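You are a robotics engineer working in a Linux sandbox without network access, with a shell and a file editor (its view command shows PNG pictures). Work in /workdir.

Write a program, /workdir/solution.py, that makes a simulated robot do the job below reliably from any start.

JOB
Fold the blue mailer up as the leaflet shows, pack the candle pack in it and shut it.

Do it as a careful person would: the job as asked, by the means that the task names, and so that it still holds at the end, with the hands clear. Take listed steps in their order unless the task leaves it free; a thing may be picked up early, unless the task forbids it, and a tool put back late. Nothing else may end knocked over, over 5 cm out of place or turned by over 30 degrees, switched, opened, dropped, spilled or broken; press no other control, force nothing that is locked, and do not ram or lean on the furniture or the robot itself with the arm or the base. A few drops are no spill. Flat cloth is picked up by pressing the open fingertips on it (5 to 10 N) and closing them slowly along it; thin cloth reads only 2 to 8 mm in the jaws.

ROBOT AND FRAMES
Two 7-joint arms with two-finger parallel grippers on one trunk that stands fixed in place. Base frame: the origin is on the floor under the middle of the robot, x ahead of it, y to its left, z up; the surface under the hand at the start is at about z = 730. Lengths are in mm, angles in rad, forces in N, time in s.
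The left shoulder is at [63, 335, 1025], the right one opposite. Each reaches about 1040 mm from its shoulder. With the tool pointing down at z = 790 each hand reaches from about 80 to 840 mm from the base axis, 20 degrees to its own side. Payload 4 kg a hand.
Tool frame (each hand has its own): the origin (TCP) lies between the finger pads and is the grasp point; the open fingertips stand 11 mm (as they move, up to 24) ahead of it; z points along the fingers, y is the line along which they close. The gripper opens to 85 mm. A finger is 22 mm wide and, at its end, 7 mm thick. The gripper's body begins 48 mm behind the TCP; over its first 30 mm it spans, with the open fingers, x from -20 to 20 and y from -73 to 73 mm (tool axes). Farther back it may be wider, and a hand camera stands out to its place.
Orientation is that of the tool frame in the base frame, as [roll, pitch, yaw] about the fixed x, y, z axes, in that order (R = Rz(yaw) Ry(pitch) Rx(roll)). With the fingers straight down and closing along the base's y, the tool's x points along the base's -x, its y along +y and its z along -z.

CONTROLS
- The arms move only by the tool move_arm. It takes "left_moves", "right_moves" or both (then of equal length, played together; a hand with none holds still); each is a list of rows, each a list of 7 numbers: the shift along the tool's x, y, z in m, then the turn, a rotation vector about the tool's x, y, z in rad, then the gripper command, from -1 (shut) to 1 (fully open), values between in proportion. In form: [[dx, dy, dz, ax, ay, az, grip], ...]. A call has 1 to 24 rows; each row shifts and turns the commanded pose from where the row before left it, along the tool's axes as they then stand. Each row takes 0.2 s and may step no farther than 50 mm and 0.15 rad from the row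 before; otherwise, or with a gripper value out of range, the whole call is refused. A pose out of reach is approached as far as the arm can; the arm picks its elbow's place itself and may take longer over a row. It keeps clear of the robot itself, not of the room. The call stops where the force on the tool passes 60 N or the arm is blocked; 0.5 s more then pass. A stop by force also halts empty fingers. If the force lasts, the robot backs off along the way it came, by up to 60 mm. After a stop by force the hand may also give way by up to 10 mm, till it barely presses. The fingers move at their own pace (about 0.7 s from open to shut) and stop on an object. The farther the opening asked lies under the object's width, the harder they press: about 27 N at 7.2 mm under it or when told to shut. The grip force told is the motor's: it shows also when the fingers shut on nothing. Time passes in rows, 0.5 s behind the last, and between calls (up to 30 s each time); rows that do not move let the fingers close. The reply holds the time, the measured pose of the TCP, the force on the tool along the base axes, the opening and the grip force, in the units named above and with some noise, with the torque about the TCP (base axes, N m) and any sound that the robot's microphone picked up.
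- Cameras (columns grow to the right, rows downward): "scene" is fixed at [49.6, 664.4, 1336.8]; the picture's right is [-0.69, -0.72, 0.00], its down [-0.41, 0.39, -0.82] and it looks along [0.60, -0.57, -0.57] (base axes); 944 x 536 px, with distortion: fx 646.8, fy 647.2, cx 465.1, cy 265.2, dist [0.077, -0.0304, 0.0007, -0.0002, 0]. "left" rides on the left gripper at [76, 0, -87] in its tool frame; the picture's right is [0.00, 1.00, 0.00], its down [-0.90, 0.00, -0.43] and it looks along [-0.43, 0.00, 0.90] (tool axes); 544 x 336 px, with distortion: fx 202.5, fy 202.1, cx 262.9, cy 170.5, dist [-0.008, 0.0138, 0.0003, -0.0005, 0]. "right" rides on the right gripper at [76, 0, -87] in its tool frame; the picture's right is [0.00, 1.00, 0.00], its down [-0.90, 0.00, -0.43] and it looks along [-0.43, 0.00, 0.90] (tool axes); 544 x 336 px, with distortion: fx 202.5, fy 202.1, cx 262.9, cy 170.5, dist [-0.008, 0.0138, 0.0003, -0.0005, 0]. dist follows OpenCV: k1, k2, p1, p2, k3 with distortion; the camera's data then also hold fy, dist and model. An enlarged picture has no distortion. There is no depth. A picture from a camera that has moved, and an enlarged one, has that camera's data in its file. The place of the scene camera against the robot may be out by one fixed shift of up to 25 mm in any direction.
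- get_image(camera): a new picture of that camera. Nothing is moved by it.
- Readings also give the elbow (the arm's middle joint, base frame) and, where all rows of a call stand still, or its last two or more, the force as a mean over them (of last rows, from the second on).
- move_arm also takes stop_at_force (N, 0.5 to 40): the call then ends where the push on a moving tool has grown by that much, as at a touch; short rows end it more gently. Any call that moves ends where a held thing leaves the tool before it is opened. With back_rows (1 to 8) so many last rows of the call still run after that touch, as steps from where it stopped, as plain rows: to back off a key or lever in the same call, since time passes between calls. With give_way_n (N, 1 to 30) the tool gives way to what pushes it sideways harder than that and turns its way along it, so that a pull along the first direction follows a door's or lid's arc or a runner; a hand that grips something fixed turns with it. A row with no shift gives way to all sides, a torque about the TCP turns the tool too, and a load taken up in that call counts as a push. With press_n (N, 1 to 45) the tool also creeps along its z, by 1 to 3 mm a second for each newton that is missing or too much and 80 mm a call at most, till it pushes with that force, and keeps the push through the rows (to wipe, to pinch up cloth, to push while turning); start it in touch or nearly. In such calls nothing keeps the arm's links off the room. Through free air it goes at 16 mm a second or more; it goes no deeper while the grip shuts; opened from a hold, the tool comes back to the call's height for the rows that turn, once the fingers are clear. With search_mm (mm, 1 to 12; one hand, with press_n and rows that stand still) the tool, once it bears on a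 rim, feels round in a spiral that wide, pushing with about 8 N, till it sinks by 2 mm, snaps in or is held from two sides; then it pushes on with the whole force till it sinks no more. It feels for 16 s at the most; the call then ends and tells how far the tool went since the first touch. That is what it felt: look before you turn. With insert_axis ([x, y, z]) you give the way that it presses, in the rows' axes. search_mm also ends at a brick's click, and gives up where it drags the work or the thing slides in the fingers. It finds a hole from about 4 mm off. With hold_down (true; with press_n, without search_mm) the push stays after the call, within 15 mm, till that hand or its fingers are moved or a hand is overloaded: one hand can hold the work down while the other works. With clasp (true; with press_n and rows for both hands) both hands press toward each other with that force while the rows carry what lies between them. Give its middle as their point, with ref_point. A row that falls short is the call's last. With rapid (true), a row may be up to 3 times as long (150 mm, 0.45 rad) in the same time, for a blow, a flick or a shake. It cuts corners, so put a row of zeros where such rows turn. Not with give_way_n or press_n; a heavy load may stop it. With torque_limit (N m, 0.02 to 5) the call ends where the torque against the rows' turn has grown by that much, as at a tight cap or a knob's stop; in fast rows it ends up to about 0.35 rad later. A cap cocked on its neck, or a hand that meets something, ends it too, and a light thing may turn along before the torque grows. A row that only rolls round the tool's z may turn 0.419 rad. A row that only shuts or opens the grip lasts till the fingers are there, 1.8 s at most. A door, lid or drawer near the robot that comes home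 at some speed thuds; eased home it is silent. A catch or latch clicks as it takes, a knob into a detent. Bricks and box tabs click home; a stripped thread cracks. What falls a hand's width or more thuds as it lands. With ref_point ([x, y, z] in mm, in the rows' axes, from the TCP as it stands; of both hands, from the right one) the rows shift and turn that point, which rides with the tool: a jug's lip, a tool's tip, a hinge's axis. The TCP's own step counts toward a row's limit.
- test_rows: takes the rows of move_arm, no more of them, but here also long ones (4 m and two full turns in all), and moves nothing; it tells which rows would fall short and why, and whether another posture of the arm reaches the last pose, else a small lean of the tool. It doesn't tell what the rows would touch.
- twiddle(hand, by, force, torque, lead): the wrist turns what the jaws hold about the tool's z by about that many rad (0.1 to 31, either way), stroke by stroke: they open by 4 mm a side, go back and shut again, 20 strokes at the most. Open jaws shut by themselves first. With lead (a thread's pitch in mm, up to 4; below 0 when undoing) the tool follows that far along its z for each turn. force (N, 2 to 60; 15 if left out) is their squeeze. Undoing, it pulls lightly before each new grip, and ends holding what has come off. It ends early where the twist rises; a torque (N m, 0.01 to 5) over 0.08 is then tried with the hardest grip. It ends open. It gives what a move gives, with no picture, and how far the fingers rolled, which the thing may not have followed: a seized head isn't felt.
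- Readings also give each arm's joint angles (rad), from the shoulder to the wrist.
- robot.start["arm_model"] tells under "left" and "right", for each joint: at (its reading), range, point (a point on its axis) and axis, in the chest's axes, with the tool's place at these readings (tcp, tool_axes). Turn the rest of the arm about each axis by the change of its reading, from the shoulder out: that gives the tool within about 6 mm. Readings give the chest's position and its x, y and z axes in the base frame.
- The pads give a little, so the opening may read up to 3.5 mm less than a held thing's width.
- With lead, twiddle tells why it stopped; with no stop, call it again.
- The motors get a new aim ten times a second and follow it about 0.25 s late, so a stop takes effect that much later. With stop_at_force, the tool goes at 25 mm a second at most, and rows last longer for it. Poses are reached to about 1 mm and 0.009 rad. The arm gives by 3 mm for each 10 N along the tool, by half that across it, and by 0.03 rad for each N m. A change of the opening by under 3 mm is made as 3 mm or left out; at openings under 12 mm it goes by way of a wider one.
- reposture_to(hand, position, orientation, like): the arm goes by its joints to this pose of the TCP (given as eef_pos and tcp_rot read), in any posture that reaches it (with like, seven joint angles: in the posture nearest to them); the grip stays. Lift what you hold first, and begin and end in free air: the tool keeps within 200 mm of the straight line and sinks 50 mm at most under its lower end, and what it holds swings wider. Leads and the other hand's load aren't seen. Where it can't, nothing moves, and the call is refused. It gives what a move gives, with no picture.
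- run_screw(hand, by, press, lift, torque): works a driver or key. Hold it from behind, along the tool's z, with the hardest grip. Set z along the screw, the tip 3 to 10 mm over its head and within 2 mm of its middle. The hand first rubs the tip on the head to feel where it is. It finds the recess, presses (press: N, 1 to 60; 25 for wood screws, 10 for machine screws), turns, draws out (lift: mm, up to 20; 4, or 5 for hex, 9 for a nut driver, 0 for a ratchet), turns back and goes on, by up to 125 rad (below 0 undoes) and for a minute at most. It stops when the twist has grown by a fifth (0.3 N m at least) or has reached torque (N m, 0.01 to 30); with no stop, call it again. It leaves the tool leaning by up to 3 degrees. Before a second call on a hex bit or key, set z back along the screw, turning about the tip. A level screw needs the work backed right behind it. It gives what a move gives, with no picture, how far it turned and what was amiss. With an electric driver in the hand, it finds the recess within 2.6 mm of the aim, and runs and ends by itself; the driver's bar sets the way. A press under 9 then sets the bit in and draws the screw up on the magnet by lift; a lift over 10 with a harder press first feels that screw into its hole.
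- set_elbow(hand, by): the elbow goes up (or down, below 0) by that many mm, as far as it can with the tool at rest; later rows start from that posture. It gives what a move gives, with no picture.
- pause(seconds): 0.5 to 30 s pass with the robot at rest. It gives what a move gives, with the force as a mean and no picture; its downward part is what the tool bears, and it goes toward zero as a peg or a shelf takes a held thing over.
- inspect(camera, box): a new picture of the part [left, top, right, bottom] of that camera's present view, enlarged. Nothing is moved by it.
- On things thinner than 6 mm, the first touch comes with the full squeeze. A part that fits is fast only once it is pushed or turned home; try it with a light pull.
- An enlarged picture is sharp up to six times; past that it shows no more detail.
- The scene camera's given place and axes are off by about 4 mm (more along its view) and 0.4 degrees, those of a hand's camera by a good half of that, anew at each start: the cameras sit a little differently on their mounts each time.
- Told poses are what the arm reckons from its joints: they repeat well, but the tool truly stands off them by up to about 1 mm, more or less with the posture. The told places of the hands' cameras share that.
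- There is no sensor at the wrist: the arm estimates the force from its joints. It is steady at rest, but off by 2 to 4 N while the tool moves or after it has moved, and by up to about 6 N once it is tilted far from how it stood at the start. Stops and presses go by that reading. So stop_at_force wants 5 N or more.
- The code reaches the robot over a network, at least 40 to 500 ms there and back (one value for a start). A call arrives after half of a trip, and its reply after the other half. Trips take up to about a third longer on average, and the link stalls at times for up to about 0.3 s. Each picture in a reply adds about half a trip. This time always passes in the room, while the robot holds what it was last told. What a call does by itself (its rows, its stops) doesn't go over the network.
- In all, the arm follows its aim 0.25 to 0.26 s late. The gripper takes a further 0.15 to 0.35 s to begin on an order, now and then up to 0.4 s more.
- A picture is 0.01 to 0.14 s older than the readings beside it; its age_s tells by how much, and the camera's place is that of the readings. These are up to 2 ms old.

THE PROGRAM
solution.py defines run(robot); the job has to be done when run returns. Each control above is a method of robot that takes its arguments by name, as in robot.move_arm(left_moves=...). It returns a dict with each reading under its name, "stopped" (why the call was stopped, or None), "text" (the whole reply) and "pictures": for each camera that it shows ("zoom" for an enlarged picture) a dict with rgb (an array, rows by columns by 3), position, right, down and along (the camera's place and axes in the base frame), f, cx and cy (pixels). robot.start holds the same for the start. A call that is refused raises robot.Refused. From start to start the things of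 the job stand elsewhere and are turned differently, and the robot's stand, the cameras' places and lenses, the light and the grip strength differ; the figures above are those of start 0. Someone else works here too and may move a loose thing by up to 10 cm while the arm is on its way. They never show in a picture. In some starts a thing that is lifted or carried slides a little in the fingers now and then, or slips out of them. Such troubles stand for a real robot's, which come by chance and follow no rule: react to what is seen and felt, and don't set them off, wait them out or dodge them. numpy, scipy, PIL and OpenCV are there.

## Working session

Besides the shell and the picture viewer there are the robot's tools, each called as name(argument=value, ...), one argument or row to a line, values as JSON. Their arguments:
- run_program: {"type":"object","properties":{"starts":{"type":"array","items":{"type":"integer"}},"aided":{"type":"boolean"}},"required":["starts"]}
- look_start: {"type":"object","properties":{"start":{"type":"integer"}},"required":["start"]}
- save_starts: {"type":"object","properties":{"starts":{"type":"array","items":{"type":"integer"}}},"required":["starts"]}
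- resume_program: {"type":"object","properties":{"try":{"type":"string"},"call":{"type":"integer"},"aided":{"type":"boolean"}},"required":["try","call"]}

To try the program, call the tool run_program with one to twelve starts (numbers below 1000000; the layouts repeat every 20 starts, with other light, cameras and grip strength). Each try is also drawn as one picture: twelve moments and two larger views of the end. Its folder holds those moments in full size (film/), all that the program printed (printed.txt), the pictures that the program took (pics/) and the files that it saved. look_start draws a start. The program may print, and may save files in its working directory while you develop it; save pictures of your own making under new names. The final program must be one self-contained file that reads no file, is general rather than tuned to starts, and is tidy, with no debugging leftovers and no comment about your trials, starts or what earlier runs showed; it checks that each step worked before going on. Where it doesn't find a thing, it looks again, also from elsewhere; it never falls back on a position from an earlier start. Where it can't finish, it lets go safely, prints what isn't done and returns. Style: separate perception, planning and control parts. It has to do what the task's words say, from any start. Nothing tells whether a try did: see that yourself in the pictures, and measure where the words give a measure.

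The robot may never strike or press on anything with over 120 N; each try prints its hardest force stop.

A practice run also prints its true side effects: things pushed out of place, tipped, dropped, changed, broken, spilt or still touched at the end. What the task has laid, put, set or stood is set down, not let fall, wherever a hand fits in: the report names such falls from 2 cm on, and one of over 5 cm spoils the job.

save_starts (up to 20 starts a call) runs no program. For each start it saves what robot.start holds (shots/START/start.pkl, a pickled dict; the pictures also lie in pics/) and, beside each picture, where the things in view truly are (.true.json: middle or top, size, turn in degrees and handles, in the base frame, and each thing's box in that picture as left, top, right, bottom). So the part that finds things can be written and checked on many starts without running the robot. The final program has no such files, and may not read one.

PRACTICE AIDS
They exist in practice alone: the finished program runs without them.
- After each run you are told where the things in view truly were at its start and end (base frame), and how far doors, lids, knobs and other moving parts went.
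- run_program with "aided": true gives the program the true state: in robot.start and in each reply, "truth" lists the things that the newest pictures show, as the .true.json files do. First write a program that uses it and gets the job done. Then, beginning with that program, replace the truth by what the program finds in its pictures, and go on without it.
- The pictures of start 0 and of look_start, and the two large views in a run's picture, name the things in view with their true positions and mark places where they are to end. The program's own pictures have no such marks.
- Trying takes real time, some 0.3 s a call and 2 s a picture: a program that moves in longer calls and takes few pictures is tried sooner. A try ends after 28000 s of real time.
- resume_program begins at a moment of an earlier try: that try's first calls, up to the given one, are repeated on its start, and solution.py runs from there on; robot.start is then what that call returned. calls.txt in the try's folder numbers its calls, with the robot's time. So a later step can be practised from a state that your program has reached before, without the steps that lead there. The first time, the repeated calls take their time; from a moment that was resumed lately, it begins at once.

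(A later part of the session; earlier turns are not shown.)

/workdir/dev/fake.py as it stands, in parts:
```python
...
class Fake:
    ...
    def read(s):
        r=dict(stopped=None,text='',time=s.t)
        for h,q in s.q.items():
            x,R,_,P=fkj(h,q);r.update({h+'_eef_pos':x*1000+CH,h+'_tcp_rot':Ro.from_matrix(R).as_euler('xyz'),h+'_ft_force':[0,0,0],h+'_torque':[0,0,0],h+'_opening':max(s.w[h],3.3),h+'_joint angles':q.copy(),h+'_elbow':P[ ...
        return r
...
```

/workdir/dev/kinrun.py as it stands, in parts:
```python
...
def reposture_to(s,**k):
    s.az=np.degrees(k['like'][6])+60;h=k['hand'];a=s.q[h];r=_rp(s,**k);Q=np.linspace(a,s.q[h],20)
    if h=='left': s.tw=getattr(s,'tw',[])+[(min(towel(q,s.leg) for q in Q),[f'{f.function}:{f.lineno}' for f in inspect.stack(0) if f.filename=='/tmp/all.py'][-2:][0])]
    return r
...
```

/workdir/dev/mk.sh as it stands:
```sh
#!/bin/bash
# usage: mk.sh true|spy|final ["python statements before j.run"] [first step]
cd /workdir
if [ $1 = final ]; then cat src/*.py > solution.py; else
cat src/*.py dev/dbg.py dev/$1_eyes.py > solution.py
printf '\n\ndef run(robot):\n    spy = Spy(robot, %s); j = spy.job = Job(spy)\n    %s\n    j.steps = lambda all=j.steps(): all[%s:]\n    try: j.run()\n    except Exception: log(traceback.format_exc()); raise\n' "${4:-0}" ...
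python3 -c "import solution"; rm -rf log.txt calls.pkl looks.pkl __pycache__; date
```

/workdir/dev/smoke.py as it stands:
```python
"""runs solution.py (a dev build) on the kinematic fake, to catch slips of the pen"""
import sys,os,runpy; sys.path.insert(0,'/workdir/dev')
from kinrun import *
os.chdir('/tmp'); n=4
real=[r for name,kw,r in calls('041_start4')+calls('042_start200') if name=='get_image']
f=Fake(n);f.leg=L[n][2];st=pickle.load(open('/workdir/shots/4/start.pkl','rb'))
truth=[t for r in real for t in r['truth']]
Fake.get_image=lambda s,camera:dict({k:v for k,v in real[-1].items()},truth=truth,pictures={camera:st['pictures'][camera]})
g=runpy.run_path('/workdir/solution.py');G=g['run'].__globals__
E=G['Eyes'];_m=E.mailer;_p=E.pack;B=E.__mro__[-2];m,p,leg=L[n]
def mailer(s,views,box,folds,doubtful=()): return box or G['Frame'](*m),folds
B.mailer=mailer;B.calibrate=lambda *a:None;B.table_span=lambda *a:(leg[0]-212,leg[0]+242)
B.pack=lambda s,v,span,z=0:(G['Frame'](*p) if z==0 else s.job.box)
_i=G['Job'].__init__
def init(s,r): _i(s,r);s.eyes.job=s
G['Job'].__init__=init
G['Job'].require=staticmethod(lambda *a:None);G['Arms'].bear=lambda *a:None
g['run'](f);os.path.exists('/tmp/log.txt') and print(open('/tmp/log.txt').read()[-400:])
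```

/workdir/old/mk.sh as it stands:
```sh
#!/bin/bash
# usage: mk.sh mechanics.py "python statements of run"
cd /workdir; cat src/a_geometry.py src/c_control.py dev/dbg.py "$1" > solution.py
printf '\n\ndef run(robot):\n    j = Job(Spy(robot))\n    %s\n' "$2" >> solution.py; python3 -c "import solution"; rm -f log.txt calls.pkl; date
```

```bash
cd /workdir && sed -n 1,330p src/5_job.py
```

```text
# ================================================================ control: the job

class Job:
    """Runs the steps in the leaflet's order. Each looks first, checks its result and is repeated if it failed."""

    TRIES = 4

    def __init__(self, robot):
        self.robot, self.arms, self.eyes = robot, Arms(robot), Eyes(robot)
        self.box, self.folds = MIDDLE_OF_REACH, dict(FLAT)
        self.home = self.span = self.pack = self.holder = self.way_back = None
        self.worked, self.tries = (), 0

    def steps(self):
        """Each step with what it is for and the folds that it works on."""
        return [('bring the left arm down', partial(self.arms.unfold, 'left'), ()),
                ('find the mailer', self.survey, ()),
                ('slide the blank into reach', self.slide_blank, ('back', 'left back ear')),
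                ('raise the back wall', self.raise_back, ('back', 'left back ear', 'right back ear')),
                ('raise the front wall', self.raise_front, ('front',)),
                *((f'turn in the {hand} ears', partial(self.turn_ears, hand), (f'{hand} back ear', f'{hand} front ear'))
                  for hand in ('right', 'left')),
                *((f'roll in the {hand} side', partial(self.roll_side, hand), (f'{hand} outer', f'{hand} inner'))
                  for hand in ('left', 'right')),
                ('put the candle pack in', self.put_pack, ()),
                ('fold the tuck flap', self.crease_flap, ('flap',)),
                ('fold the wings and shut the lid', self.shut_lid, ('lid', 'flap', 'left wing', 'right wing'))]

    def run(self):
        steps = self.steps()
        for index, (name, step, self.worked) in enumerate(steps):
            for self.tries in range(self.TRIES):
                try:
                    if self.tries and self.home:
                        self.find_mailer()
                    step()
                    break
                except (Failed, self.robot.Refused) as trouble:
                    print(f'Could not {name}: {trouble}')
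                    self.let_go()
            else:
                print('Not done:', '; '.join(name for name, *_ in steps[index:]))
                return
        print('The mailer is folded, packed and shut.')

    # ---------------------------------------------------------------- moving and looking

    def go(self, step=45, touch=None, **paths):
        self.arms.move({hand: [way if isinstance(way, Pose) else self.box.pose(hand, way)
                               for way in (path if isinstance(path, list) else [path])]
                        for hand, path in paths.items()}, step, touch)

    def do(self, hand, path, step=45):
        self.go(step, **{hand: path})

    def both(self, path, step=45):
        self.go(step, left=path, right=path)

    def roll(self, hand, azimuth):
        self.arms.roll(hand, self.box.pose(hand, VIEW._replace(azimuth=azimuth)).turn[0])

    def stand_by(self, hand, way=VIEW):
        """Brings a free hand to where it sees the mailer, in a posture that suits the work ahead."""
        self.arms.posture(hand, self.square().pose(hand, way))

    def square(self):
        return self.box._replace(yaw=-90)

    def overview(self, way=VIEW):
        for hand in HANDS:
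            self.stand_by(hand, way)

    def let_go(self):
        """Puts the pack back if it is held, then opens the hands, draws them back and lifts them clear."""
        self.holder = None
        if self.way_back and self.arms.grips_pack('right'):
            with suppress(Failed, self.robot.Refused):
                aim = self.arms.aim['right']
                self.do('right', [aim._replace(tip=vec(*aim.tip[:2], TABLE + 160)), *self.way_back], 30)
        for hand in HANDS:
            aim, clear = self.arms.actual(hand), self.square().pose(hand, HIGH_VIEW)
            loose = aim._replace(opening=min(max(aim.opening, self.arms.opening(hand) + 16), OPEN))
            back = loose._replace(tip=loose.tip - 60 * tool_axes(loose.turn)[:, 2])
            clear = Pose(clear.tip, vec(aim.turn[0], *clear.turn[1:]), loose.opening)
            high = clear._replace(tip=vec(*back.tip[:2], clear.tip[2]))
            for path in ([aim] + [loose] * 4 + [back], [high], [clear]) if aim.tip[2] < TABLE + 185 else ([clear],):
                try:
                    self.do(hand, path, 30)
                    self.arms.set_elbow(hand)
                except (Failed, self.robot.Refused) as trouble:
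                    print(f'The {hand} hand was held up while leaving: {trouble}')

    def look(self, doubtful=()):
        """Measures the mailer's place and folds; returns how far it is from where it was expected."""
        expected = self.box
        self.box, self.folds = self.eyes.mailer(self.eyes.views(), self.box, self.folds, doubtful)
        return self.box.gap(expected)

    def find_mailer(self):
        """Looks for the mailer from high up, and from other places if it isn't seen."""
        for shift in (0, -130, 130):
            for hand in HANDS:
                self.arms.posture(hand, Frame(self.box.x, self.box.y + shift, -90).pose(hand, HIGH_VIEW))
            with suppress(Failed):
                last_seen = self.box if self.home else None
                self.box, self.folds = self.eyes.mailer(self.eyes.views(), last_seen, self.folds, self.worked)
                return
        raise Failed('the mailer is not in sight')

    def see_pack(self, bottom=0):
        """Looks at the pack with the right hand's camera; tells whether it was seen."""
        pack = self.eyes.pack(*self.eyes.views(['right']), self.span, bottom)
        self.pack = pack or self.pack
        return bool(pack)

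    def find_pack(self):
        """Looks for the pack where it was last seen, then from several places along the table."""
        others = [Frame(np.mean(self.span), self.home.y - by, 0) for by in (250, 130, 370, 0)]
        for place in filter(None, [self.pack, *others]):
            self.arms.posture('right', place._replace(yaw=-90).pose('right', PACK_VIEW))
            if self.see_pack():
                return
        raise Failed('the candle pack is not in sight')

    def pack_place(self):
        """The pack's X and Y in the mailer's frame."""
        return self.box.local(self.pack.world((0, 0, 0)))[:2]

    def confirm(self, within=6):
        """A last look before a hand touches."""
        self.require(self.look() < within, 'the mailer has moved')

    def close_in(self, hand, path):
        """Goes to a pose at the mailer and follows it if it is moved meanwhile."""
        for _ in range(3):
            self.do(hand, path, 30)
            if self.look() < 6:
                return
            path = path[-1:]
        raise Failed('the mailer keeps moving')

    @staticmethod
    def require(condition, trouble):
        if not condition:
            raise Failed(trouble)

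    def pinch(self, hand, way, what):
        self.do(hand, [way] * 3, 15)
        self.require(self.arms.pinches_card(hand), f'{what} is not between the fingers')

    def hold_front(self, hand):
        """Has this hand pinch the front wall; the other one lets go of it afterwards."""
        if self.holder == hand and self.arms.pinches_card(hand):
            return
        self.stand_by(hand)
        self.look()
        self.do(hand, drawn_back(front_grip(30), 60)._replace(opening=30))
        self.confirm()
        self.do(hand, front_grip(30), 30)
        self.pinch(hand, front_grip(), 'the front wall')
        self.release_front()
        self.holder = hand

    def release_front(self):
        if self.holder:
            self.do(self.holder, [front_grip(0, 36)] + [front_grip(24, 36)] * 3
                    + [drawn_back(front_grip(24, 36), 60), VIEW], 30)
        self.holder = None

    def regrip_front(self):
        """Sets the holding hand anew where the mailer has shifted in it."""
        loose = self.box.pose(self.holder, front_grip(24))
        self.do(self.holder, [front_grip()] + [loose] * 3)
        self.look()
        self.do(self.holder, front_grip(24))
        self.pinch(self.holder, front_grip(), 'the front wall')

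    def carry(self, route):
        """Slides the mailer along by its front wall, which the left hand holds."""
        self.do('left', [place.pose('left', front_grip()) for place in route], 15)
        self.box = route[-1]
        self.stand_by('right')
        if self.look() > 3:
            self.regrip_front()

    def make_room(self):
        """Moves the mailer where it has come too near to the robot or the pack."""
        self.find_pack()
        goal = folding_place(self.home, self.span, self.pack, 150)
        if goal.x > self.box.x + 20 or pack_clearance(np.array(self.box), self.pack, FOLDING_ZONES) < 6:
            self.carry(sliding_route(self.box, goal, self.span, self.pack))

    # ---------------------------------------------------------------- the steps

    def survey(self):
        self.find_mailer()
        middle, views = Frame(*self.box.world((0, 40, 0))[:2], -90), []
        for way in (Way(140, -40, 170, 250, 12, 20), Way(140, 40, 170, 115, 22, 15), HIGH_VIEW):
            self.go(**{hand: middle.pose(hand, way) for hand in HANDS})
            views += self.eyes.views()
        self.eyes.calibrate(views, self.box)
        self.span = self.eyes.table_span(views, self.box)
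        self.home = self.box

    def slide_blank(self):
        """Uses a back ear as a handle: lifts the lid off the table by it and slides the blank into place.
        The wall is only bent further while the base is held or the ear slants, or it would twist in a weak pinch."""
        self.find_pack()
        self.overview()
        self.look()
        route = sliding_route(self.box, folding_place(self.home, self.span, self.pack, 200), self.span, self.pack)
        handle, hold = partial(ear_handle, self.box), blank_hold(self.box)
        if self.folds['left back ear'] < 30:
            self.stand_ear_up(hold)
        else:
            self.take_ear(handle)
            self.arms.set_elbow('left', 1000)
            self.do('right', [hold._replace(z=50), hold._replace(z=15), hold], 30)
        bend = 50 if self.folds['back'] > 5 and self.box.gap(route[-1]) < 70 else 32
        self.do('left', [handle(wall, 75) for wall in (*np.linspace(self.folds['back'], bend, 5), 28)])
        self.do('right', [drawn_back(hold, 40), self.square().pose('right', VIEW)])
        grips = map(handle, (28, 28, 28, 28, 32, 40), (80, 85, 80, 70, 60, 56))
        self.do('left', [place.pose('left', grip) for place, grip in zip(route, grips)], 20)
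        self.box = route[-1]
        self.folds.update({'back': 20, 'left back ear': 54})
        self.require(self.arms.pinches_card('left'), 'the back ear slipped out')
        self.arms.set_elbow('left', 1000)
        self.do('left', [handle(46, 55), handle(52, 55), handle(36, 57)] + [handle(34, 58, 24)] * 3, 20)
        self.do('left', [drawn_back(handle(34, 58, 24), 110)])
        self.overview()
        self.require(self.look(self.worked) < 50, 'it is not in its place')
        self.require(self.folds['back'] > 13, 'the back wall is not creased')

    def stand_ear_up(self, hold):
        """Holds the blank down with the right hand, lifts the left back ear by its edge and pinches it."""
        pad = partial(ear_pad, self.box)
        press, crack, stand = edge_lift(92.4, 53.1, 4.5 + 0.7 * self.tries)
        self.arms.posture('left', self.box.pose('left', pad(155, 150)))
        self.go(left=pad(155, 60), right=hold._replace(z=50))
        self.confirm()
        self.do('right', hold, 15)
        self.confirm(15)
        self.do('left', [pad(*p) for p in press], 20)
        self.do('left', [pad(*p) for p in crack], 8)
        self.do('left', [pad(*p) for p in stand], 8)
        self.do('left', ear_handle(self.box, 0, 90, OPEN, 40), 15)
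        self.pinch('left', ear_handle(self.box, 0, 90), 'the back ear')

    def take_ear(self, grip):
        """Pinches the left back ear where it stands."""
        wall, ear = self.folds['back'], self.folds['left back ear']
        self.arms.posture('left', self.box.pose('left', drawn_back(grip(wall, ear, 28), 130)))
        self.do('left', drawn_back(grip(wall, ear, 28), 65))
        self.confirm()
        self.do('left', grip(wall, ear, 28), 25)
        self.pinch('left', grip(wall, ear), 'the back ear')

    def raise_back(self):
        """Overfolds the wall by its ear and waits for the crease to set, so that it springs back to upright."""
        self.take_ear(ear_grip)
        self.do('left', [ear_swing(wall) for wall in np.linspace(self.folds['back'], 56, 5)[1:]])
        self.arms.set_elbow('left', 1075 + 0.8 * self.box.y)
        self.do('left', [ear_swing(wall) for wall in range(64, 137, 8)])
        self.do('left', [ear_swing(wall) for wall in (143, 150, 152)])
        self.folds.update({'back': 86, 'left back ear': 5, 'right back ear': -12})
        self.require(self.arms.pinches_card('left'), 'the back ear slipped out')
        self.arms.wait(30)
        self.do('left', [ear_grip(*s) for s in ((143, -22), (130, -12), (115, 0), (100, 8), (92, 10))])
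        self.do('left', [ear_grip(92, 10, 30)] * 3)
        self.do('left', [drawn_back(ear_grip(92, 10, 30), 70), VIEW])
        self.look(self.worked)
        self.require(self.folds['back'] > 74, 'it does not stay up')

    def raise_front(self):
        """Presses the base down, lifts the wall by its edge, overfolds it and keeps hold of it."""
        self.stand_by('left')
        self.stand_by('right', SIDE_VIEW)
        self.look()
        hold, beside = Way(15, 18, 16, 270, 37, -7), Way(15, 0, 18, 270, 37, -12)
        press, crack, stand = edge_lift(56.5, 54.5, 6 + 0.7 * self.tries)
        self.go(left=front_pad(122, 70), right=drawn_back(beside, 100))
        self.confirm()
        self.do('right', [beside, hold])
        self.do('right', hold._replace(u=18, y=13, z=-13), 12)
        self.arms.bear('right', rot(Z, self.box.yaw) @ vec(0, 5, 42))
        self.confirm(15)
        self.do('left', [front_pad(*p) for p in press], 20)
        self.do('left', [front_pad(*p) for p in crack], 8)
        self.do('left', [front_pad(*p, tilt) for p, tilt in zip(stand, (0, 0, 0, 0, -6, -12))], 8)
        self.do('left', [front_push(118)] * 4)
        self.do('left', [front_push(wall) for wall in range(130, 161, 10)], 12)
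        self.arms.wait(15)
        self.do('left', [front_push(wall) for wall in range(150, 79, -10)], 15)
        self.do('left', front_grip(30))
        self.pinch('left', front_grip(), 'the front wall')
        self.holder = 'left'
        self.folds.update({'front': 90, 'left front ear': -25, 'right front ear': -25})
        self.do('right', [hold, drawn_back(hold, 100), SIDE_VIEW])

    def turn_ears(self, hand):
        """Pushes each ear nearly flat against its wall, so that it springs back to a right angle."""
        self.hold_front(OTHER[hand])
        if hand == 'right':
            self.make_room()
        for end in ('back', 'front'):
            if self.folds[f'{hand} {end} ear'] < 70:
                self.stand_by(hand)
                self.look()
                first = ear_push(end, -40)
                self.do(hand, [drawn_back(first, 75), first])
                self.do(hand, [ear_push(end, ear) for ear in np.linspace(-20, 167, 13)], 15)
                self.arms.wait(2)
                self.do(hand, [ear_push(end, ear) for ear in np.linspace(150, 70, 5)], 20)
                self.do(hand, [drawn_back(ear_push(end, 70), 80), VIEW])
                self.folds[f'{hand} {end} ear'] = 85
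        self.look(self.worked)
        self.require(min(self.folds[ear] for ear in self.worked) >= 70, 'an ear stands out')

    def roll_side(self, hand):
        holder = OTHER[hand]
        self.hold_front(holder)
        if hand == 'right':
            self.make_room()
        self.stand_by(hand, SIDE_VIEW)
        self.look()
        self.do(holder, front_grip(0, 25), 8)
        if self.folds[hand + ' outer'] < 25:
            self.crease_side(hand)
        if self.folds[holder + ' inner'] < 60:
            self.straighten_back(hand)
```

```bash
cd /workdir && sed -n 330,540p src/5_job.py
```

```text
            self.straighten_back(hand)
        self.stand_by(hand, SIDE_VIEW)
        self.look()
        self.tuck_side(hand)
        self.do(holder, front_grip(0, 31), 8)
        self.folds.update({f'{hand} {part}': 90 for part in ('outer', 'top', 'inner', 'front ear', 'back ear')})
        self.folds.update(back=90, front=90)
        self.look()
        self.require(self.arms.clicked, 'the tabs did not click')

    def crease_side(self, hand):
        """Tips the mailer to get a finger under the side, pulls the side upright and creases its top inward."""
        holder = OTHER[hand]
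        self.do(hand, side_pad(235, 130, 0))
        for _ in range(3):
            tipped = turned(front_grip(0, 36), vec(95.6, 0, 0), rot(Y, 5))
            self.go(**{hand: side_pad(225, 45, 30), holder: tipped})
            self.do(hand, [side_pad(218, 12, 30), side_pad(199, 10, 30)], 20)
            self.do(holder, [front_grip(), front_grip(0, 25)], 10)
            self.do(hand, [side_scoop(18), side_grip(15, 60, 40)], 15)
            self.do(hand, [side_grip(15, 60)] * 3)
            if self.arms.pinches_card(hand):
                break
            self.do(hand, side_pad(235, 130, 0))
            self.regrip_front()
        self.require(self.arms.pinches_card(hand), 'the side is not between the fingers')
        self.do(hand, [side_grip(*s) for s in ((25, 60), (35, 62), (50, 70), (70, 85), (88, 103))], 15)
        self.require(self.arms.pinches_card(hand), 'the side slipped out')
        self.do(hand, [side_crease(88, 103)] * 2)
        self.do(hand, [side_crease(91, total) for total in range(110, 211, 20)], 12)
        self.do(hand, [side_crease(*s) for s in ((88, 185), (78, 160), (65, 135, 5), (52, 112, 15), (38, 88, 30))], 15)
        self.do(hand, [side_crease(38, 88, 30)._replace(z=125), SIDE_VIEW])
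        self.folds.update({hand + ' outer': 43, hand + ' top': 40, hand + ' inner': 12})

    def straighten_back(self, hand):
        """Nudges the open lid forward, so that the back wall stands upright and its ears clear the side."""
        def behind(u, y, z):
            return Way(u, y, z, 270, 0, 0, 40)

        self.do(hand, [behind(120, 0, 235), behind(45, 170, 235), behind(45, 170, 185)])
        self.do(hand, behind(45, 35, 188), 25)
        self.do(hand, behind(45, 110, 188), 12)
        self.do(hand, [behind(45, 110, 240), behind(180, 0, 240)])
        self.folds['back'] = 88

    def tuck_side(self, hand):
        """Rolls the inner wall over and down between the fingers, squeezes it and presses its tabs home."""
        self.arms.clicked = False
        self.do(hand, [side_pad(200, 125, 30), side_push(44, 60, 42, 40)])
        self.do(hand, side_push(44, 90, 42, 27), 20)
        self.do(hand, [side_push(*s) for s in ((50, 112, 42, 27), (58, 128, 42, 28), (70, 152, 40))], 12)
        self.do(hand, [side_push(80, 170, 32), side_push(88, 185, 22)], 12)
        self.do(hand, [side_pad(97.8, 38, 10), side_pad(97.8, 24, 0), side_pad(97.8, 8, 0)], 8)
        self.do(hand, [side_pad(97.3, 8, 0, 28)] * 2)
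        self.do(hand, [side_pad(92.3, 8, 0, 0)] * 4)
        self.do(hand, [side_pad(92.3, 8, 0, 0)] + [side_pad(106, 8, 0, 28)] * 3)
        self.do(hand, [side_pad(106, 72, 0, 28), side_pad(86, 72, 0, 0, 0), side_pad(86, 64, 0, 0, 0)])
        self.do(hand, side_pad(86, 44, 0, 0, 0), 4)
        self.do(hand, [side_pad(86, 100, 0, 0), SIDE_VIEW])

    def put_pack(self):
        self.release_front()
        self.stand_by('left')
        self.find_pack()
        if (np.abs(self.pack_place()) < (30, 25)).all():
            self.retake_pack()
        else:
            self.bring_pack()
        self.require(self.see_pack(86) and self.arms.grips_pack('right'), 'it slipped out')
        u = self.box.local(self.arms.aim['right'].tip)[0] - self.pack_place()[0]
        self.do('right', over_base(u, -8, 80), 30)
        self.go(12, 9, right=over_base(u, -5, 17))
        height = self.box.local(self.arms.aim['right'].tip)[2] + 6
        self.do('right', [over_base(u, -5, height, 64)] * 3)
        self.do('right', [over_base(u, -8, 70, 64), over_base(0, -25, 130, 64)], 30)
        self.look()
        self.require(self.see_pack(CARD) and abs(self.pack_place()[0]) < 6, 'it is not in the middle')
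        self.do('right', VIEW)

    def bring_pack(self):
        """Takes the pack from the table and carries it round the open lid to over the base."""
        self.do('right', over_pack(self.box, self.pack, 150, 80, 15))
        for _ in range(4):
            expected = self.pack
            self.do('right', over_pack(self.box, self.pack, 65, 80))
            self.require(self.see_pack(), 'it is no longer under the hand')
            if np.hypot(self.pack.x - expected.x, self.pack.y - expected.y) < 8:
                break
        at = partial(over_pack, self.box, self.pack)
        self.do('right', [at(50, 80), at(25, 80)] + [at(14)] * 4)
        self.require(self.arms.grips_pack('right'), 'it is not between the fingers')
        self.do('right', at(45), 15)
        u, y = self.pack_place()
        lifted = Way(max(u, 215), y - 30, 160, self.arms.aim['right'].turn[0] - self.box.yaw)
        beside = over_base(235, -25, 160)
        self.way_back = [self.box.pose('right', beside), self.box.pose('right', lifted), at(45), at(20), at(15)]
        self.close_in('right', [lifted, beside])
        self.close_in('right', [over_base(150, -25, 110), over_base(0, -20, 100)])

    def retake_pack(self):
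        """Lifts the pack out of the mailer again."""
        self.do('right', [over_base(100, -25, 150, 70), over_base(0, -25, 130, 70)])
        self.require(self.see_pack(CARD), 'it is not seen in the mailer')
        u, y = self.pack_place()
        self.do('right', [over_base(u, y - 3, 70, 70), over_base(u, y, 25, 70)] + [over_base(u, y, 17)] * 4, 30)
        self.require(self.arms.grips_pack('right'), 'it is not between the fingers')
        self.close_in('right', [over_base(u, -8, 80), over_base(0, -20, 100)])

    def crease_flap(self):
        """Slides the mailer to where it is shut and bends the tuck flap, which springs most of the way back."""
        self.hold_front('left')
        self.carry([closing_place(self.home, self.span)])
        self.do('left', front_grip(0, 28), 8)
        near = flap_grip(0, self.folds['flap'], 40)
        self.do('right', [drawn_back(near, 70)._replace(u=170), drawn_back(near, 70), near])
        self.pinch('right', near._replace(opening=0), 'the flap')
        self.do('right', [flap_grip(-flap / 9, flap) for flap in (15, 30, 45, 60, 78)])
        self.require(self.arms.pinches_card('right'), 'the flap slipped out')
        self.do('right', [flap_grip(0, flap) for flap in (55, 35, 20)])
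        off = flap_grip(0, 24, 30)
        self.do('right', [off] * 3 + [drawn_back(off, 60), HIGH_VIEW])
        self.release_front()
        self.folds['flap'] = 28

    def shut_lid(self):
        self.overview(LID_VIEW)
        self.look()
        if self.folds['lid'] > 54 and not flap_is_in(self.folds):
            self.lift_lid()
        if self.folds['lid'] < 40:
            self.enter_wings()
        elif not flap_is_in(self.folds):
            self.stand_by('left', BEFORE_FLAP)
            self.meet_flap()
        if not flap_is_in(self.folds):
            self.enter_flap()
        else:
            self.stand_by('right', SIDE_VIEW)
            self.do('right', lid_push(self.folds['lid'], -30), 30)
        self.do('right', [lid_push(84), lid_push(90), lid_push(90, 11)], 8)
        self.arms.wait(8)
        self.require(self.arms.lag('right') < 9, 'the lid does not go down')
        self.do('right', [lid_push(90, -30), SIDE_VIEW], 20)
        self.stand_by('left', SIDE_VIEW)
        self.do('left', LOW_VIEW)
        self.folds.update(lid=90, flap=90)
        self.look(('lid', 'flap'))
        self.require(self.folds['lid'] > 79 and flap_is_in(self.folds), 'the lid does not stay down')
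        self.do('left', SIDE_VIEW)

    def lift_lid(self):
        """Raises a lid whose flap has stayed outside, far enough for the flap to clear the front wall."""
        lid, flap = self.folds['lid'], self.folds['flap']
        self.stand_by('left', SIDE_VIEW)
        self.do('left', [under_flap(lid, flap, u, 8) for u in (150, 60)], 30)
        self.do('left', [under_flap(angle, flap, 60) for angle in np.linspace(lid, 47, 4)], 10)
        self.do('left', [under_flap(47, flap, u, 16) for u in (60, 150)] + [SIDE_VIEW], 20)
        self.stand_by('left', LID_VIEW)
        self.folds['lid'] = 48
        self.look(('lid', 'flap'))

    def enter_wings(self):
        """Each hand folds a wing; together they swing the lid until the wings are between the side walls."""
        lid, wing = self.folds['lid'], np.mean([self.folds[hand + ' wing'] for hand in HANDS])
        near = wing_grip(lid, wing, 30)
        self.both(drawn_back(near, 70), 30)
        self.confirm()
        self.both([near] + [near._replace(opening=0)] * 3, 30)
        self.require(all(map(self.arms.pinches_card, HANDS)), 'a wing is not between the fingers')
        self.both([wing_grip(*s) for s in np.linspace((lid, wing), (0, 96), 5)[1:]])
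        for hand in HANDS:
            self.arms.set_elbow(hand, 1195)
        self.both([lowered(wing_grip(lid, 95), 3) for lid in (10, 20, 28)])
        self.both([lowered(wing_grip(lid, 95), 4) for lid in (36, 42, 46)])
        self.folds.update({'lid': 47, 'flap': 33, 'left wing': 88, 'right wing': 88})
        self.require(all(map(self.arms.pinches_card, HANDS)), 'a wing slipped out')
        loose = wing_grip(46, 92, 14)
        leave = [lowered(wing_grip(46, 94), 1)] + [loose] * 3 + [drawn_back(loose, 45)]
        self.do('left', leave, 30)
        self.meet_flap()
        self.do('right', leave + [Way(170, -60, 170, 90, 28, -10, 26)], 30)
        self.roll('right', 180)

    def meet_flap(self):
        """Sets the left hand on the flap, where it keeps the lid from springing open."""
        touch = flap_push(self.folds['lid'], self.folds['flap'])
        self.do('left', BEFORE_FLAP, 30)
        self.do('left', [drawn_back(touch, 50), touch], 25)

    def enter_flap(self):
        """The left hand folds the flap in behind the front wall while the right one keeps the mailer from sliding."""
        folding = np.linspace((self.folds['lid'] + 2, self.folds['flap']), (56, 113), 6)[1:]
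        self.look()
        self.roll('right', 270)
        self.arms.set_elbow('right', 1200)
        self.do('right', [backstop(*s) for s in ((150, 70, 130), (60, 95, 70), (0, 85, 38), (-12, 70.5, 34))], 30)
        self.do('left', [flap_push(*s) for s in folding], 6)
        self.do('left', [astride(-43, 74), astride(-44, 68), astride(-45.5, 62)], 4)
        self.do('right', [backstop(-12, 85, 38), backstop(60, 95, 80), lid_push(66, -30), lid_push(68)], 30)
        self.do('right', lid_push(77), 8)
        self.folds.update(lid=70, flap=100)
        self.require(self.arms.lag('right') < 11, 'the flap is caught on the front wall')
        self.do('left', [astride(-58, 66, 80)] * 2 + [astride(-58, 130, 80), VIEW._replace(azimuth=0, lean=10)], 30)


def run(robot):
    Job(robot).run()
```

```bash
cd /workdir && python3 - <<'E'
s=open('dev/kinrun.py').read()
s=s.replace("for f in inspect.stack(0) if f.filename=='/tmp/all.py'][-2:][0])]","for f in inspect.stack(0) if f.filename in('/tmp/all.py','/workdir/solution.py')][-2:][0])]")
open('dev/kinrun.py','w').write(s)
E
dev/mk.sh spy && python3 dev/smoke.py | tail -2; for d in runs/057_start*; do echo $d; grep -n "reposture" $d/log.txt | cut -c1-260 | head -8; done; cat runs/052_start41011/printed.txt; ls runs/052_start41011; sed -n 1,140p runs/052_start41011/calls.txt | cut -c1-160
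```

```text
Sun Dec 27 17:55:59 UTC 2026
PRINT The mailer is folded, packed and shut.

runs/057_start17
runs/057_start18
runs/057_start300
runs/057_start314
runs/057_start321
runs/057_start322
runs/057_start356
runs/057_start74014
Could not raise the back wall: out of reach
The left hand was held up while leaving: out of reach
The mailer is folded, packed and shut.
calls.txt
film
film.png
pics
printed.txt
solution.py
1 8.3 s reposture_to
2 9.5 s set_elbow
3 16.4 s reposture_to
4 16.6 s get_image
5 16.9 s get_image
6 22.8 s move_arm
7 23.0 s get_image
8 23.3 s get_image
9 27.5 s move_arm
10 27.7 s get_image
11 28.0 s get_image
12 30.7 s move_arm
13 30.9 s get_image
14 31.2 s get_image
15 34.0 s move_arm
16 35.2 s set_elbow
17 35.4 s get_image
18 36.8 s move_arm
19 39.2 s move_arm
20 40.7 s set_elbow
21 40.9 s get_image
22 41.3 s get_image
23 49.8 s reposture_to
24 52.1 s set_elbow
25 54.5 s move_arm
26 54.7 s get_image
27 55.0 s get_image
28 56.9 s move_arm
29 57.1 s get_image
30 57.4 s get_image
31 59.6 s move_arm
32 63.4 s move_arm
33 66.6 s move_arm
34 67.8 s move_arm
35 69.7 s move_arm
36 72.0 s move_arm
37 74.8 s move_arm
38 77.7 s move_arm
39 78.9 s set_elbow
40 81.2 s move_arm
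41 82.5 s move_arm
42 86.9 s reposture_to
43 88.2 s set_elbow
44 89.4 s move_arm
45 89.6 s get_image
46 89.9 s get_image
47 100.4 s move_arm
48 101.8 s move_arm
49 103.9 s move_arm
50 105.6 s move_arm
51 109.2 s set_elbow
52 111.4 s move_arm
53 113.0 s move_arm
54 114.3 s set_elbow
55 118.6 s reposture_to
56 119.5 s move_arm
57 119.7 s get_image
58 120.1 s get_image
59 131.6 s move_arm
60 133.0 s move_arm
61 133.2 s get_image
62 133.6 s get_image
63 135.2 s move_arm
64 137.2 s move_arm
65 139.5 s move_arm
66 142.1 s set_elbow
67 146.8 s move_arm
68 148.6 s move_arm
69 179.2 s pause
70 182.6 s move_arm
71 184.3 s move_arm
72 186.4 s move_arm
73 186.6 s get_image
74 186.9 s get_image
75 192.2 s move_arm
76 193.5 s set_elbow
77 199.2 s reposture_to
78 199.4 s get_image
79 199.8 s get_image
80 202.0 s move_arm
81 202.2 s get_image
82 202.5 s get_image
83 204.4 s move_arm
84 205.8 s move_arm
85 206.9 s move_arm
86 207.8 s move_arm
87 208.1 s get_image
88 208.4 s get_image
89 210.6 s move_arm
90 214.3 s move_arm
91 217.4 s move_arm
92 219.2 s move_arm
93 220.7 s move_arm
94 236.4 s pause
95 238.7 s move_arm
96 239.6 s move_arm
97 241.5 s move_arm
98 244.0 s move_arm
99 248.7 s reposture_to
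100 249.8 s set_elbow
101 250.1 s get_image
102 252.7 s move_arm
103 254.1 s set_elbow
104 254.3 s get_image
105 254.6 s get_image
106 257.0 s move_arm
107 261.4 s move_arm
108 264.1 s pause
109 265.8 s move_arm
110 268.7 s move_arm
111 269.6 s move_arm
112 270.8 s set_elbow
113 271.0 s get_image
114 271.3 s get_image
115 273.5 s move_arm
116 277.0 s move_arm
117 279.7 s pause
118 281.4 s move_arm
119 283.3 s move_arm
120 283.5 s get_image
121 283.8 s get_image
122 286.7 s move_arm
123 286.9 s get_image
124 287.3 s get_image
125 289.1 s move_arm
126 289.3 s get_image
127 289.7 s get_image
128 291.2 s move_arm
129 293.1 s move_arm
130 296.6 s move_arm
131 297.5 s move_arm
132 297.8 s get_image
133 298.1 s get_image
134 300.6 s move_arm
135 304.8 s move_arm
136 307.5 s pause
137 309.3 s move_arm
138 311.3 s move_arm
139 312.2 s move_arm
140 313.4 s set_elbow
```

```bash
cd /workdir && head -c 2500 runs/057_start74014/log.txt; echo; for d in runs/057_start*; do echo $d; grep -n "^ *[0-9]* *repost\|repo" $d/log.txt | cut -c1-200 | head -6; done; dev/mk.sh spy "j.steps = lambda all=j.steps(): all[:4]"; tail -5 solution.py
```

```text
[1] unfold:886 repo t=4 L(292,-15,180) F(-1,1,-1) w85.0 q[90,-44,90,137,54,23,59,1333] 
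[2] unfold:886 repo t=7 L(354,-15,205) F(-1,-0,0) w85.0 q[91,-10,91,137,55,23,58,1440] 
[3] unfold:886 repo t=16 L(380,-39,237) F(-0,1,1) w85.0 q[-89,-10,-89,137,53,23,60,1438] 
[4] unfold:886 repo t=20 L(252,-88,166) F(-1,-0,-1) w85.0 q[-90,54,-89,137,38,29,2,1277] 
[5] find_mailer:1006 repo t=24 L(210,-30,240) F(-0,-1,-0) w85.0 q[-58,71,-112,108,48,78,33,1168] 
[6] find_mailer:1006 set_ t=25 L(210,-30,240) F(-1,-1,0) w85.0 q[-56,75,-117,108,52,83,29,1137] 
[7] find_mailer:1006 repo t=32 R(210,-30,240) F(1,1,1) w85.0 q[-45,67,-109,110,51,71,21,1195] 
   look find_mailer:1009 [344.6  44.9 -81.2] moved None q0.93 2.3s err[-0.9 -0.6 -0.1] 
[10] survey:1102  t=38 L(145,22,170) F(1,1,-0) q[-32,75,-118,119,60,94,65,1138] R(132,-20,169) F(1,1,-0) q[-18,68,-107,113,61,84,60,1189] 
[13] survey:1102  t=44 L(133,102,170) F(-1,-1,-1) q[-44,60,-92,107,45,68,-33,1239] R(145,59,170) F(-2,1,0) q[-28,53,-82,104,40,58,-38,1281] 
[16] survey:1102  t=48 L(213,42,240) F(-1,0,-1) q[-62,75,-124,117,47,84,23,1136] R(203,-21,239) F(0,1,1) q[-50,65,-116,120,49,69,13,1208] 
   mounts [ 1.2  0.7  0.9 -0.  -0.   0.2  1.   3.2  0.1  0.   0.2  0.1]
   span [200.6 656.6]
PRINT The mailer is folded, packed and shut.

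runs/057_start17
1:[1] unfold:886 repo t=5 L(234,-59,152) F(1,1,1) w85.0 q[-90,-41,-89,137,-53,27,-69,1340] 
2:[2] unfold:886 repo t=10 L(253,-88,166) F(1,1,-0) w85.0 q[-90,54,-89,137,38,30,2,1276] 
3:[3] find_mailer:1006 repo t=14 L(210,-30,240) F(-1,1,-2) w85.0 q[-58,72,-113,108,48,79,33,1164] 
5:[5] find_mailer:1006 repo t=22 R(210,-30,240) F(-0,0,-1) w85.0 q[-46,67,-109,110,51,70,21,1196] 
runs/057_start18
1:[1] unfold:886 repo t=4 L(354,-66,165) F(-1,1,1) w85.0 q[-89,19,-69,137,-1,17,-62,1426] 
2:[2] unfold:886 repo t=8 L(254,-88,165) F(1,2,1) w85.0 q[-90,55,-89,137,39,30,2,1273] 
3:[3] find_mailer:1006 repo t=12 L(210,-30,240) F(-0,1,0) w85.0 q[-58,71,-113,108,48,79,33,1165] 
5:[5] find_mailer:1006 repo t=20 R(211,-30,240) F(-3,1,1) w85.0 q[-46,67,-109,110,51,70,21,1196] 
runs/057_start300
1:[1] unfold:886 repo t=4 L(256,-25,203) F(-2,-1,0) w85.0 q[90,-29,85,137,35,21,62,1396] 
2:[2] unfold:886 repo t=6 L(316,-29,194) F(-0,1,-1) w85.0 q[90,-11,90,137,36,21,61,1440] 
3:[3] unfold:886 repo t=14 L(348,-52,212) F(-1,-0,-0) w85.0 q[-90,-10,-90,137,35,21,63,1438] 
4:[4] unfold:886 repo t=18 L(253,-87,166) F(-1,1,2) w85.0 q[-90,54,-89,137,38,30,2,1275] 
5:[5] find_mailer:1006 repo t=21 L(210,-30,240) F(-2,0,-1) w85.0 q[-58,71,-112,108,48,79,33,1166] 
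7:[7] find_mailer:1006 repo t=29 R(210,-30,240) F(-0,-0,-2) w85.0 q[-45,67,-109,110,52,70,21,1195] 
runs/057_start314
1:[1] unfold:886 repo t=4 L(272,-23,186) F(-1,0,1) w85.0 q[90,27,90,137,154,-18,2,1398] 
2:[2] unfold:886 repo t=6 L(210,-22,211) F(-0,2,1) w85.0 q[91,-9,92,137,151,-19,4,1441] 
3:[3] unfold:886 repo t=15 L(244,-46,193) F(0,-0,4) w85.0 q[-90,-11,-89,137,151,-19,5,1436] 
4:[4] unfold:886 repo t=22 L(253,-88,166) F(-0,4,2) w85.0 q[-90,54,-89,137,39,30,1,1275] 
5:[5] find_mailer:1006 repo t=25 L(209,-30,240) F(-0,2,1) w85.0 q[-58,71,-113,108,48,79,32,1164] 
7:[7] find_mailer:1006 repo t=33 R(210,-30,240) F(-0,-2,-1) w85.0 q[-45,67,-109,110,51,70,21,1196] 
runs/057_start321
1:[1] unfold:886 repo t=4 L(465,-102,178) F(2,-0,-1) w85.0 q[-85,6,-49,137,-2,17,-65,1444] 
2:[2] unfold:886 repo t=9 L(253,-88,166) F(1,-3,-1) w85.0 q[-90,54,-89,137,37,29,3,1278] 
3:[3] find_mailer:1006 repo t=12 L(210,-30,240) F(1,-1,0) w85.0 q[-58,71,-113,108,48,79,33,1165] 
5:[5] find_mailer:1006 repo t=21 R(210,-30,240) F(-1,1,0) w85.0 q[-45,67,-109,110,51,70,21,1196] 
runs/057_start322
1:[1] unfold:886 repo t=5 L(274,-28,184) F(0,-2,-3) w85.0 q[90,25,80,137,12,17,64,1405] 
2:[2] unfold:886 repo t=8 L(266,-24,199) F(-2,-2,-2) w85.0 q[90,-10,90,137,8,17,69,1441] 
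3:[3] unfold:886 repo t=17 L(299,-47,199) F(0,-1,0) w85.0 q[-90,-9,-91,137,10,17,66,1439] 
4:[4] unfold:886 repo t=21 L(253,-88,166) F(-0,-1,1) w85.0 q[-90,54,-89,137,38,29,2,1277] 
5:[5] find_mailer:1006 repo t=25 L(209,-30,241) F(1,-1,0) w85.0 q[-58,71,-112,108,48,79,33,1166] 
7:[7] find_mailer:1006 repo t=37 R(210,-29,240) F(1,0,0) w85.0 q[-45,67,-109,110,51,70,21,1194] 
runs/057_start356
1:[1] unfold:886 repo t=5 L(244,-50,154) F(1,1,-1) w85.0 q[-90,-45,-89,137,125,-27,32,1320] 
2:[2] unfold:886 repo t=10 L(253,-88,166) F(0,-0,1) w85.0 q[-90,54,-89,137,39,29,1,1280] 
3:[3] find_mailer:1006 repo t=13 L(210,-30,240) F(0,0,1) w85.0 q[-58,71,-112,108,48,79,33,1165] 
5:[5] find_mailer:1006 repo t=21 R(210,-29,240) F(1,1,1) w85.0 q[-45,67,-109,110,51,70,20,1196] 
runs/057_start74014
1:[1] unfold:886 repo t=4 L(292,-15,180) F(-1,1,-1) w85.0 q[90,-44,90,137,54,23,59,1333] 
2:[2] unfold:886 repo t=7 L(354,-15,205) F(-1,-0,0) w85.0 q[91,-10,91,137,55,23,58,1440] 
3:[3] unfold:886 repo t=16 L(380,-39,237) F(-0,1,1) w85.0 q[-89,-10,-89,137,53,23,60,1438] 
4:[4] unfold:886 repo t=20 L(252,-88,166) F(-1,-0,-1) w85.0 q[-90,54,-89,137,38,29,2,1277] 
5:[5] find_mailer:1006 repo t=24 L(210,-30,240) F(-0,-1,-0) w85.0 q[-58,71,-112,108,48,78,33,1168] 
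7:[7] find_mailer:1006 repo t=32 R(210,-30,240) F(1,1,1) w85.0 q[-45,67,-109,110,51,71,21,1195] 
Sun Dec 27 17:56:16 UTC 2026
    spy = Spy(robot, 0); j = spy.job = Job(spy)
    j.steps = lambda all=j.steps(): all[:4]
    j.steps = lambda all=j.steps(): all[0:]
    try: j.run()
    except Exception: log(traceback.format_exc()); raise
```

run_program(
  starts=[41011],
  aided=true,
)

```text
start 41011: the program ran to its end; ended at 168 s after 67 calls; force stops 0; side effects: none; picture: runs/058_start41011/film.png
truly, at the start (base frame, mm): blue mailer middle [432.0, 143.0, 731.0], turned -58.0 degrees; candle pack middle [549.0, -100.0, 748.0], turned -3.0 degrees; blue mailer inside top [436.0, 145.0, 733.0], turned -58.0 degrees; cooker leg middle [555.0, -215.0, 798.0], turned -90.0 degrees; cooker leg middle [510.0, -215.0, 798.0], turned -90.0 degrees; cooker leg middle [600.0, -215.0, 798.0], turned -90.0 degrees; cooker leg middle [645.0, -215.0, 798.0], turned -90.0 degrees; blue mailer right inner wall middle [530.0, -14.0, 731.0], turned to 0.0 degrees (shut 90.0, open 0.0); blue mailer right wall top middle [514.0, 12.0, 731.0], turned to 0.0 degrees (shut 90.0, open 0.0); blue mailer right outer wall middle [497.0, 38.0, 731.0], turned to -0.0 degrees (shut 90.0, open 0.0); blue mailer right front ear middle [424.0, -1.0, 731.0], turned to -0.0 degrees (shut 90.0, open 0.0); blue mailer left front ear middle [300.0, 198.0, 731.0], turned to -0.0 degrees (shut 90.0, open 0.0); blue mailer left outer wall middle [367.0, 247.0, 731.0], turned to -0.0 degrees (shut 90.0, open 0.0); blue mailer left wall top middle [350.0, 274.0, 731.0], turned to 0.0 degrees (shut 90.0, open 0.0); blue mailer right back ear middle [564.0, 87.0, 731.0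], turned to 0.0 degrees (shut 90.0, open 0.0); blue mailer left inner wall middle [334.0, 299.0, 731.0], turned to 0.0 degrees (shut 90.0, open 0.0)
truly, at the end (base frame, mm): blue mailer middle [461.0, 180.0, 731.0], turned -92.0 degrees; candle pack middle [549.0, -100.0, 748.0], turned -3.0 degrees; blue mailer inside top [465.0, 179.0, 733.0], turned -92.0 degrees; blue mailer right lid wing middle [518.0, 73.0, 843.0], turned to 0.0 degrees (shut 90.0, open 0.0); blue mailer left lid wing middle [524.0, 282.0, 843.0], turned to 0.0 degrees (shut 90.0, open 0.0); blue mailer right inner wall middle [455.0, -5.0, 732.0], turned to -0.1 degrees (shut 90.0, open 0.0); blue mailer left inner wall middle [466.0, 364.0, 734.0], turned to 0.6 degrees (shut 90.0, open 0.0); blue mailer right wall top middle [456.0, 25.0, 732.0], turned to -0.1 degrees (shut 90.0, open 0.0); blue mailer left wall top middle [465.0, 334.0, 732.0], turned to 1.2 degrees (shut 90.0, open 0.0); blue mailer right back ear middle [520.0, 61.0, 757.0], turned to -13.5 degrees (shut 90.0, open 0.0); blue mailer left back ear middle [519.0, 295.0, 758.0], turned to 5.5 degrees (shut 90.0, open 0.0); blue mailer right outer wall middle [457.0, 56.0, 732.0], turned to 0.1 degrees (shut 90.0, open 0.0); blue mailer left outer wall middle [465.0, 303.0, 732.0], turned to 0.7 degrees (shut 90.0, open 0.0); blue mailer tuck flap middle [524.0, 178.0, 920.0], turned to 0.0 degrees (shut 90.0, open 0.0); cooker leg middle [510.0, -215.0, 798.0], turned -90.0 degrees; blue mailer left front ear middle [382.0, 299.0, 733.0], turned to 1.4 degrees (shut 90.0, open 0.0)
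truly, parts that move: blue mailer right inner wall turns from 90 (shut) to 0 (open) degrees: 0 at the start, -0.1 to 0 on the way, -0.1 at the end; blue mailer right wall top turns from 90 (shut) to 0 (open) degrees: 0 at the start, -0.1 to 0 on the way, -0.1 at the end; blue mailer right outer wall turns from 90 (shut) to 0 (open) degrees: -0 at the start, -0 to 0.2 on the way, 0.1 at the end; blue mailer right front ear turns from 90 (shut) to 0 (open) degrees: -0 at the start, -0 to -0 on the way, 0 at the end; blue mailer left front ear turns from 90 (shut) to 0 (open) degrees: -0 at the start, -0 to 2.8 on the way, 1.4 at the end; blue mailer left outer wall turns from 90 (shut) to 0 (open) degrees: -0 at the start, -0 to 3 on the way, 0.7 at the end; blue mailer left wall top turns from 90 (shut) to 0 (open) degrees: 0 at the start, 0 to 1.4 on the way, 1.2 at the end; blue mailer right back ear turns from 90 (shut) to 0 (open) degrees: 0 at the start, -13.5 to 0 on the way, -13.5 at the end
The mailer is folded, packed and shut.
```

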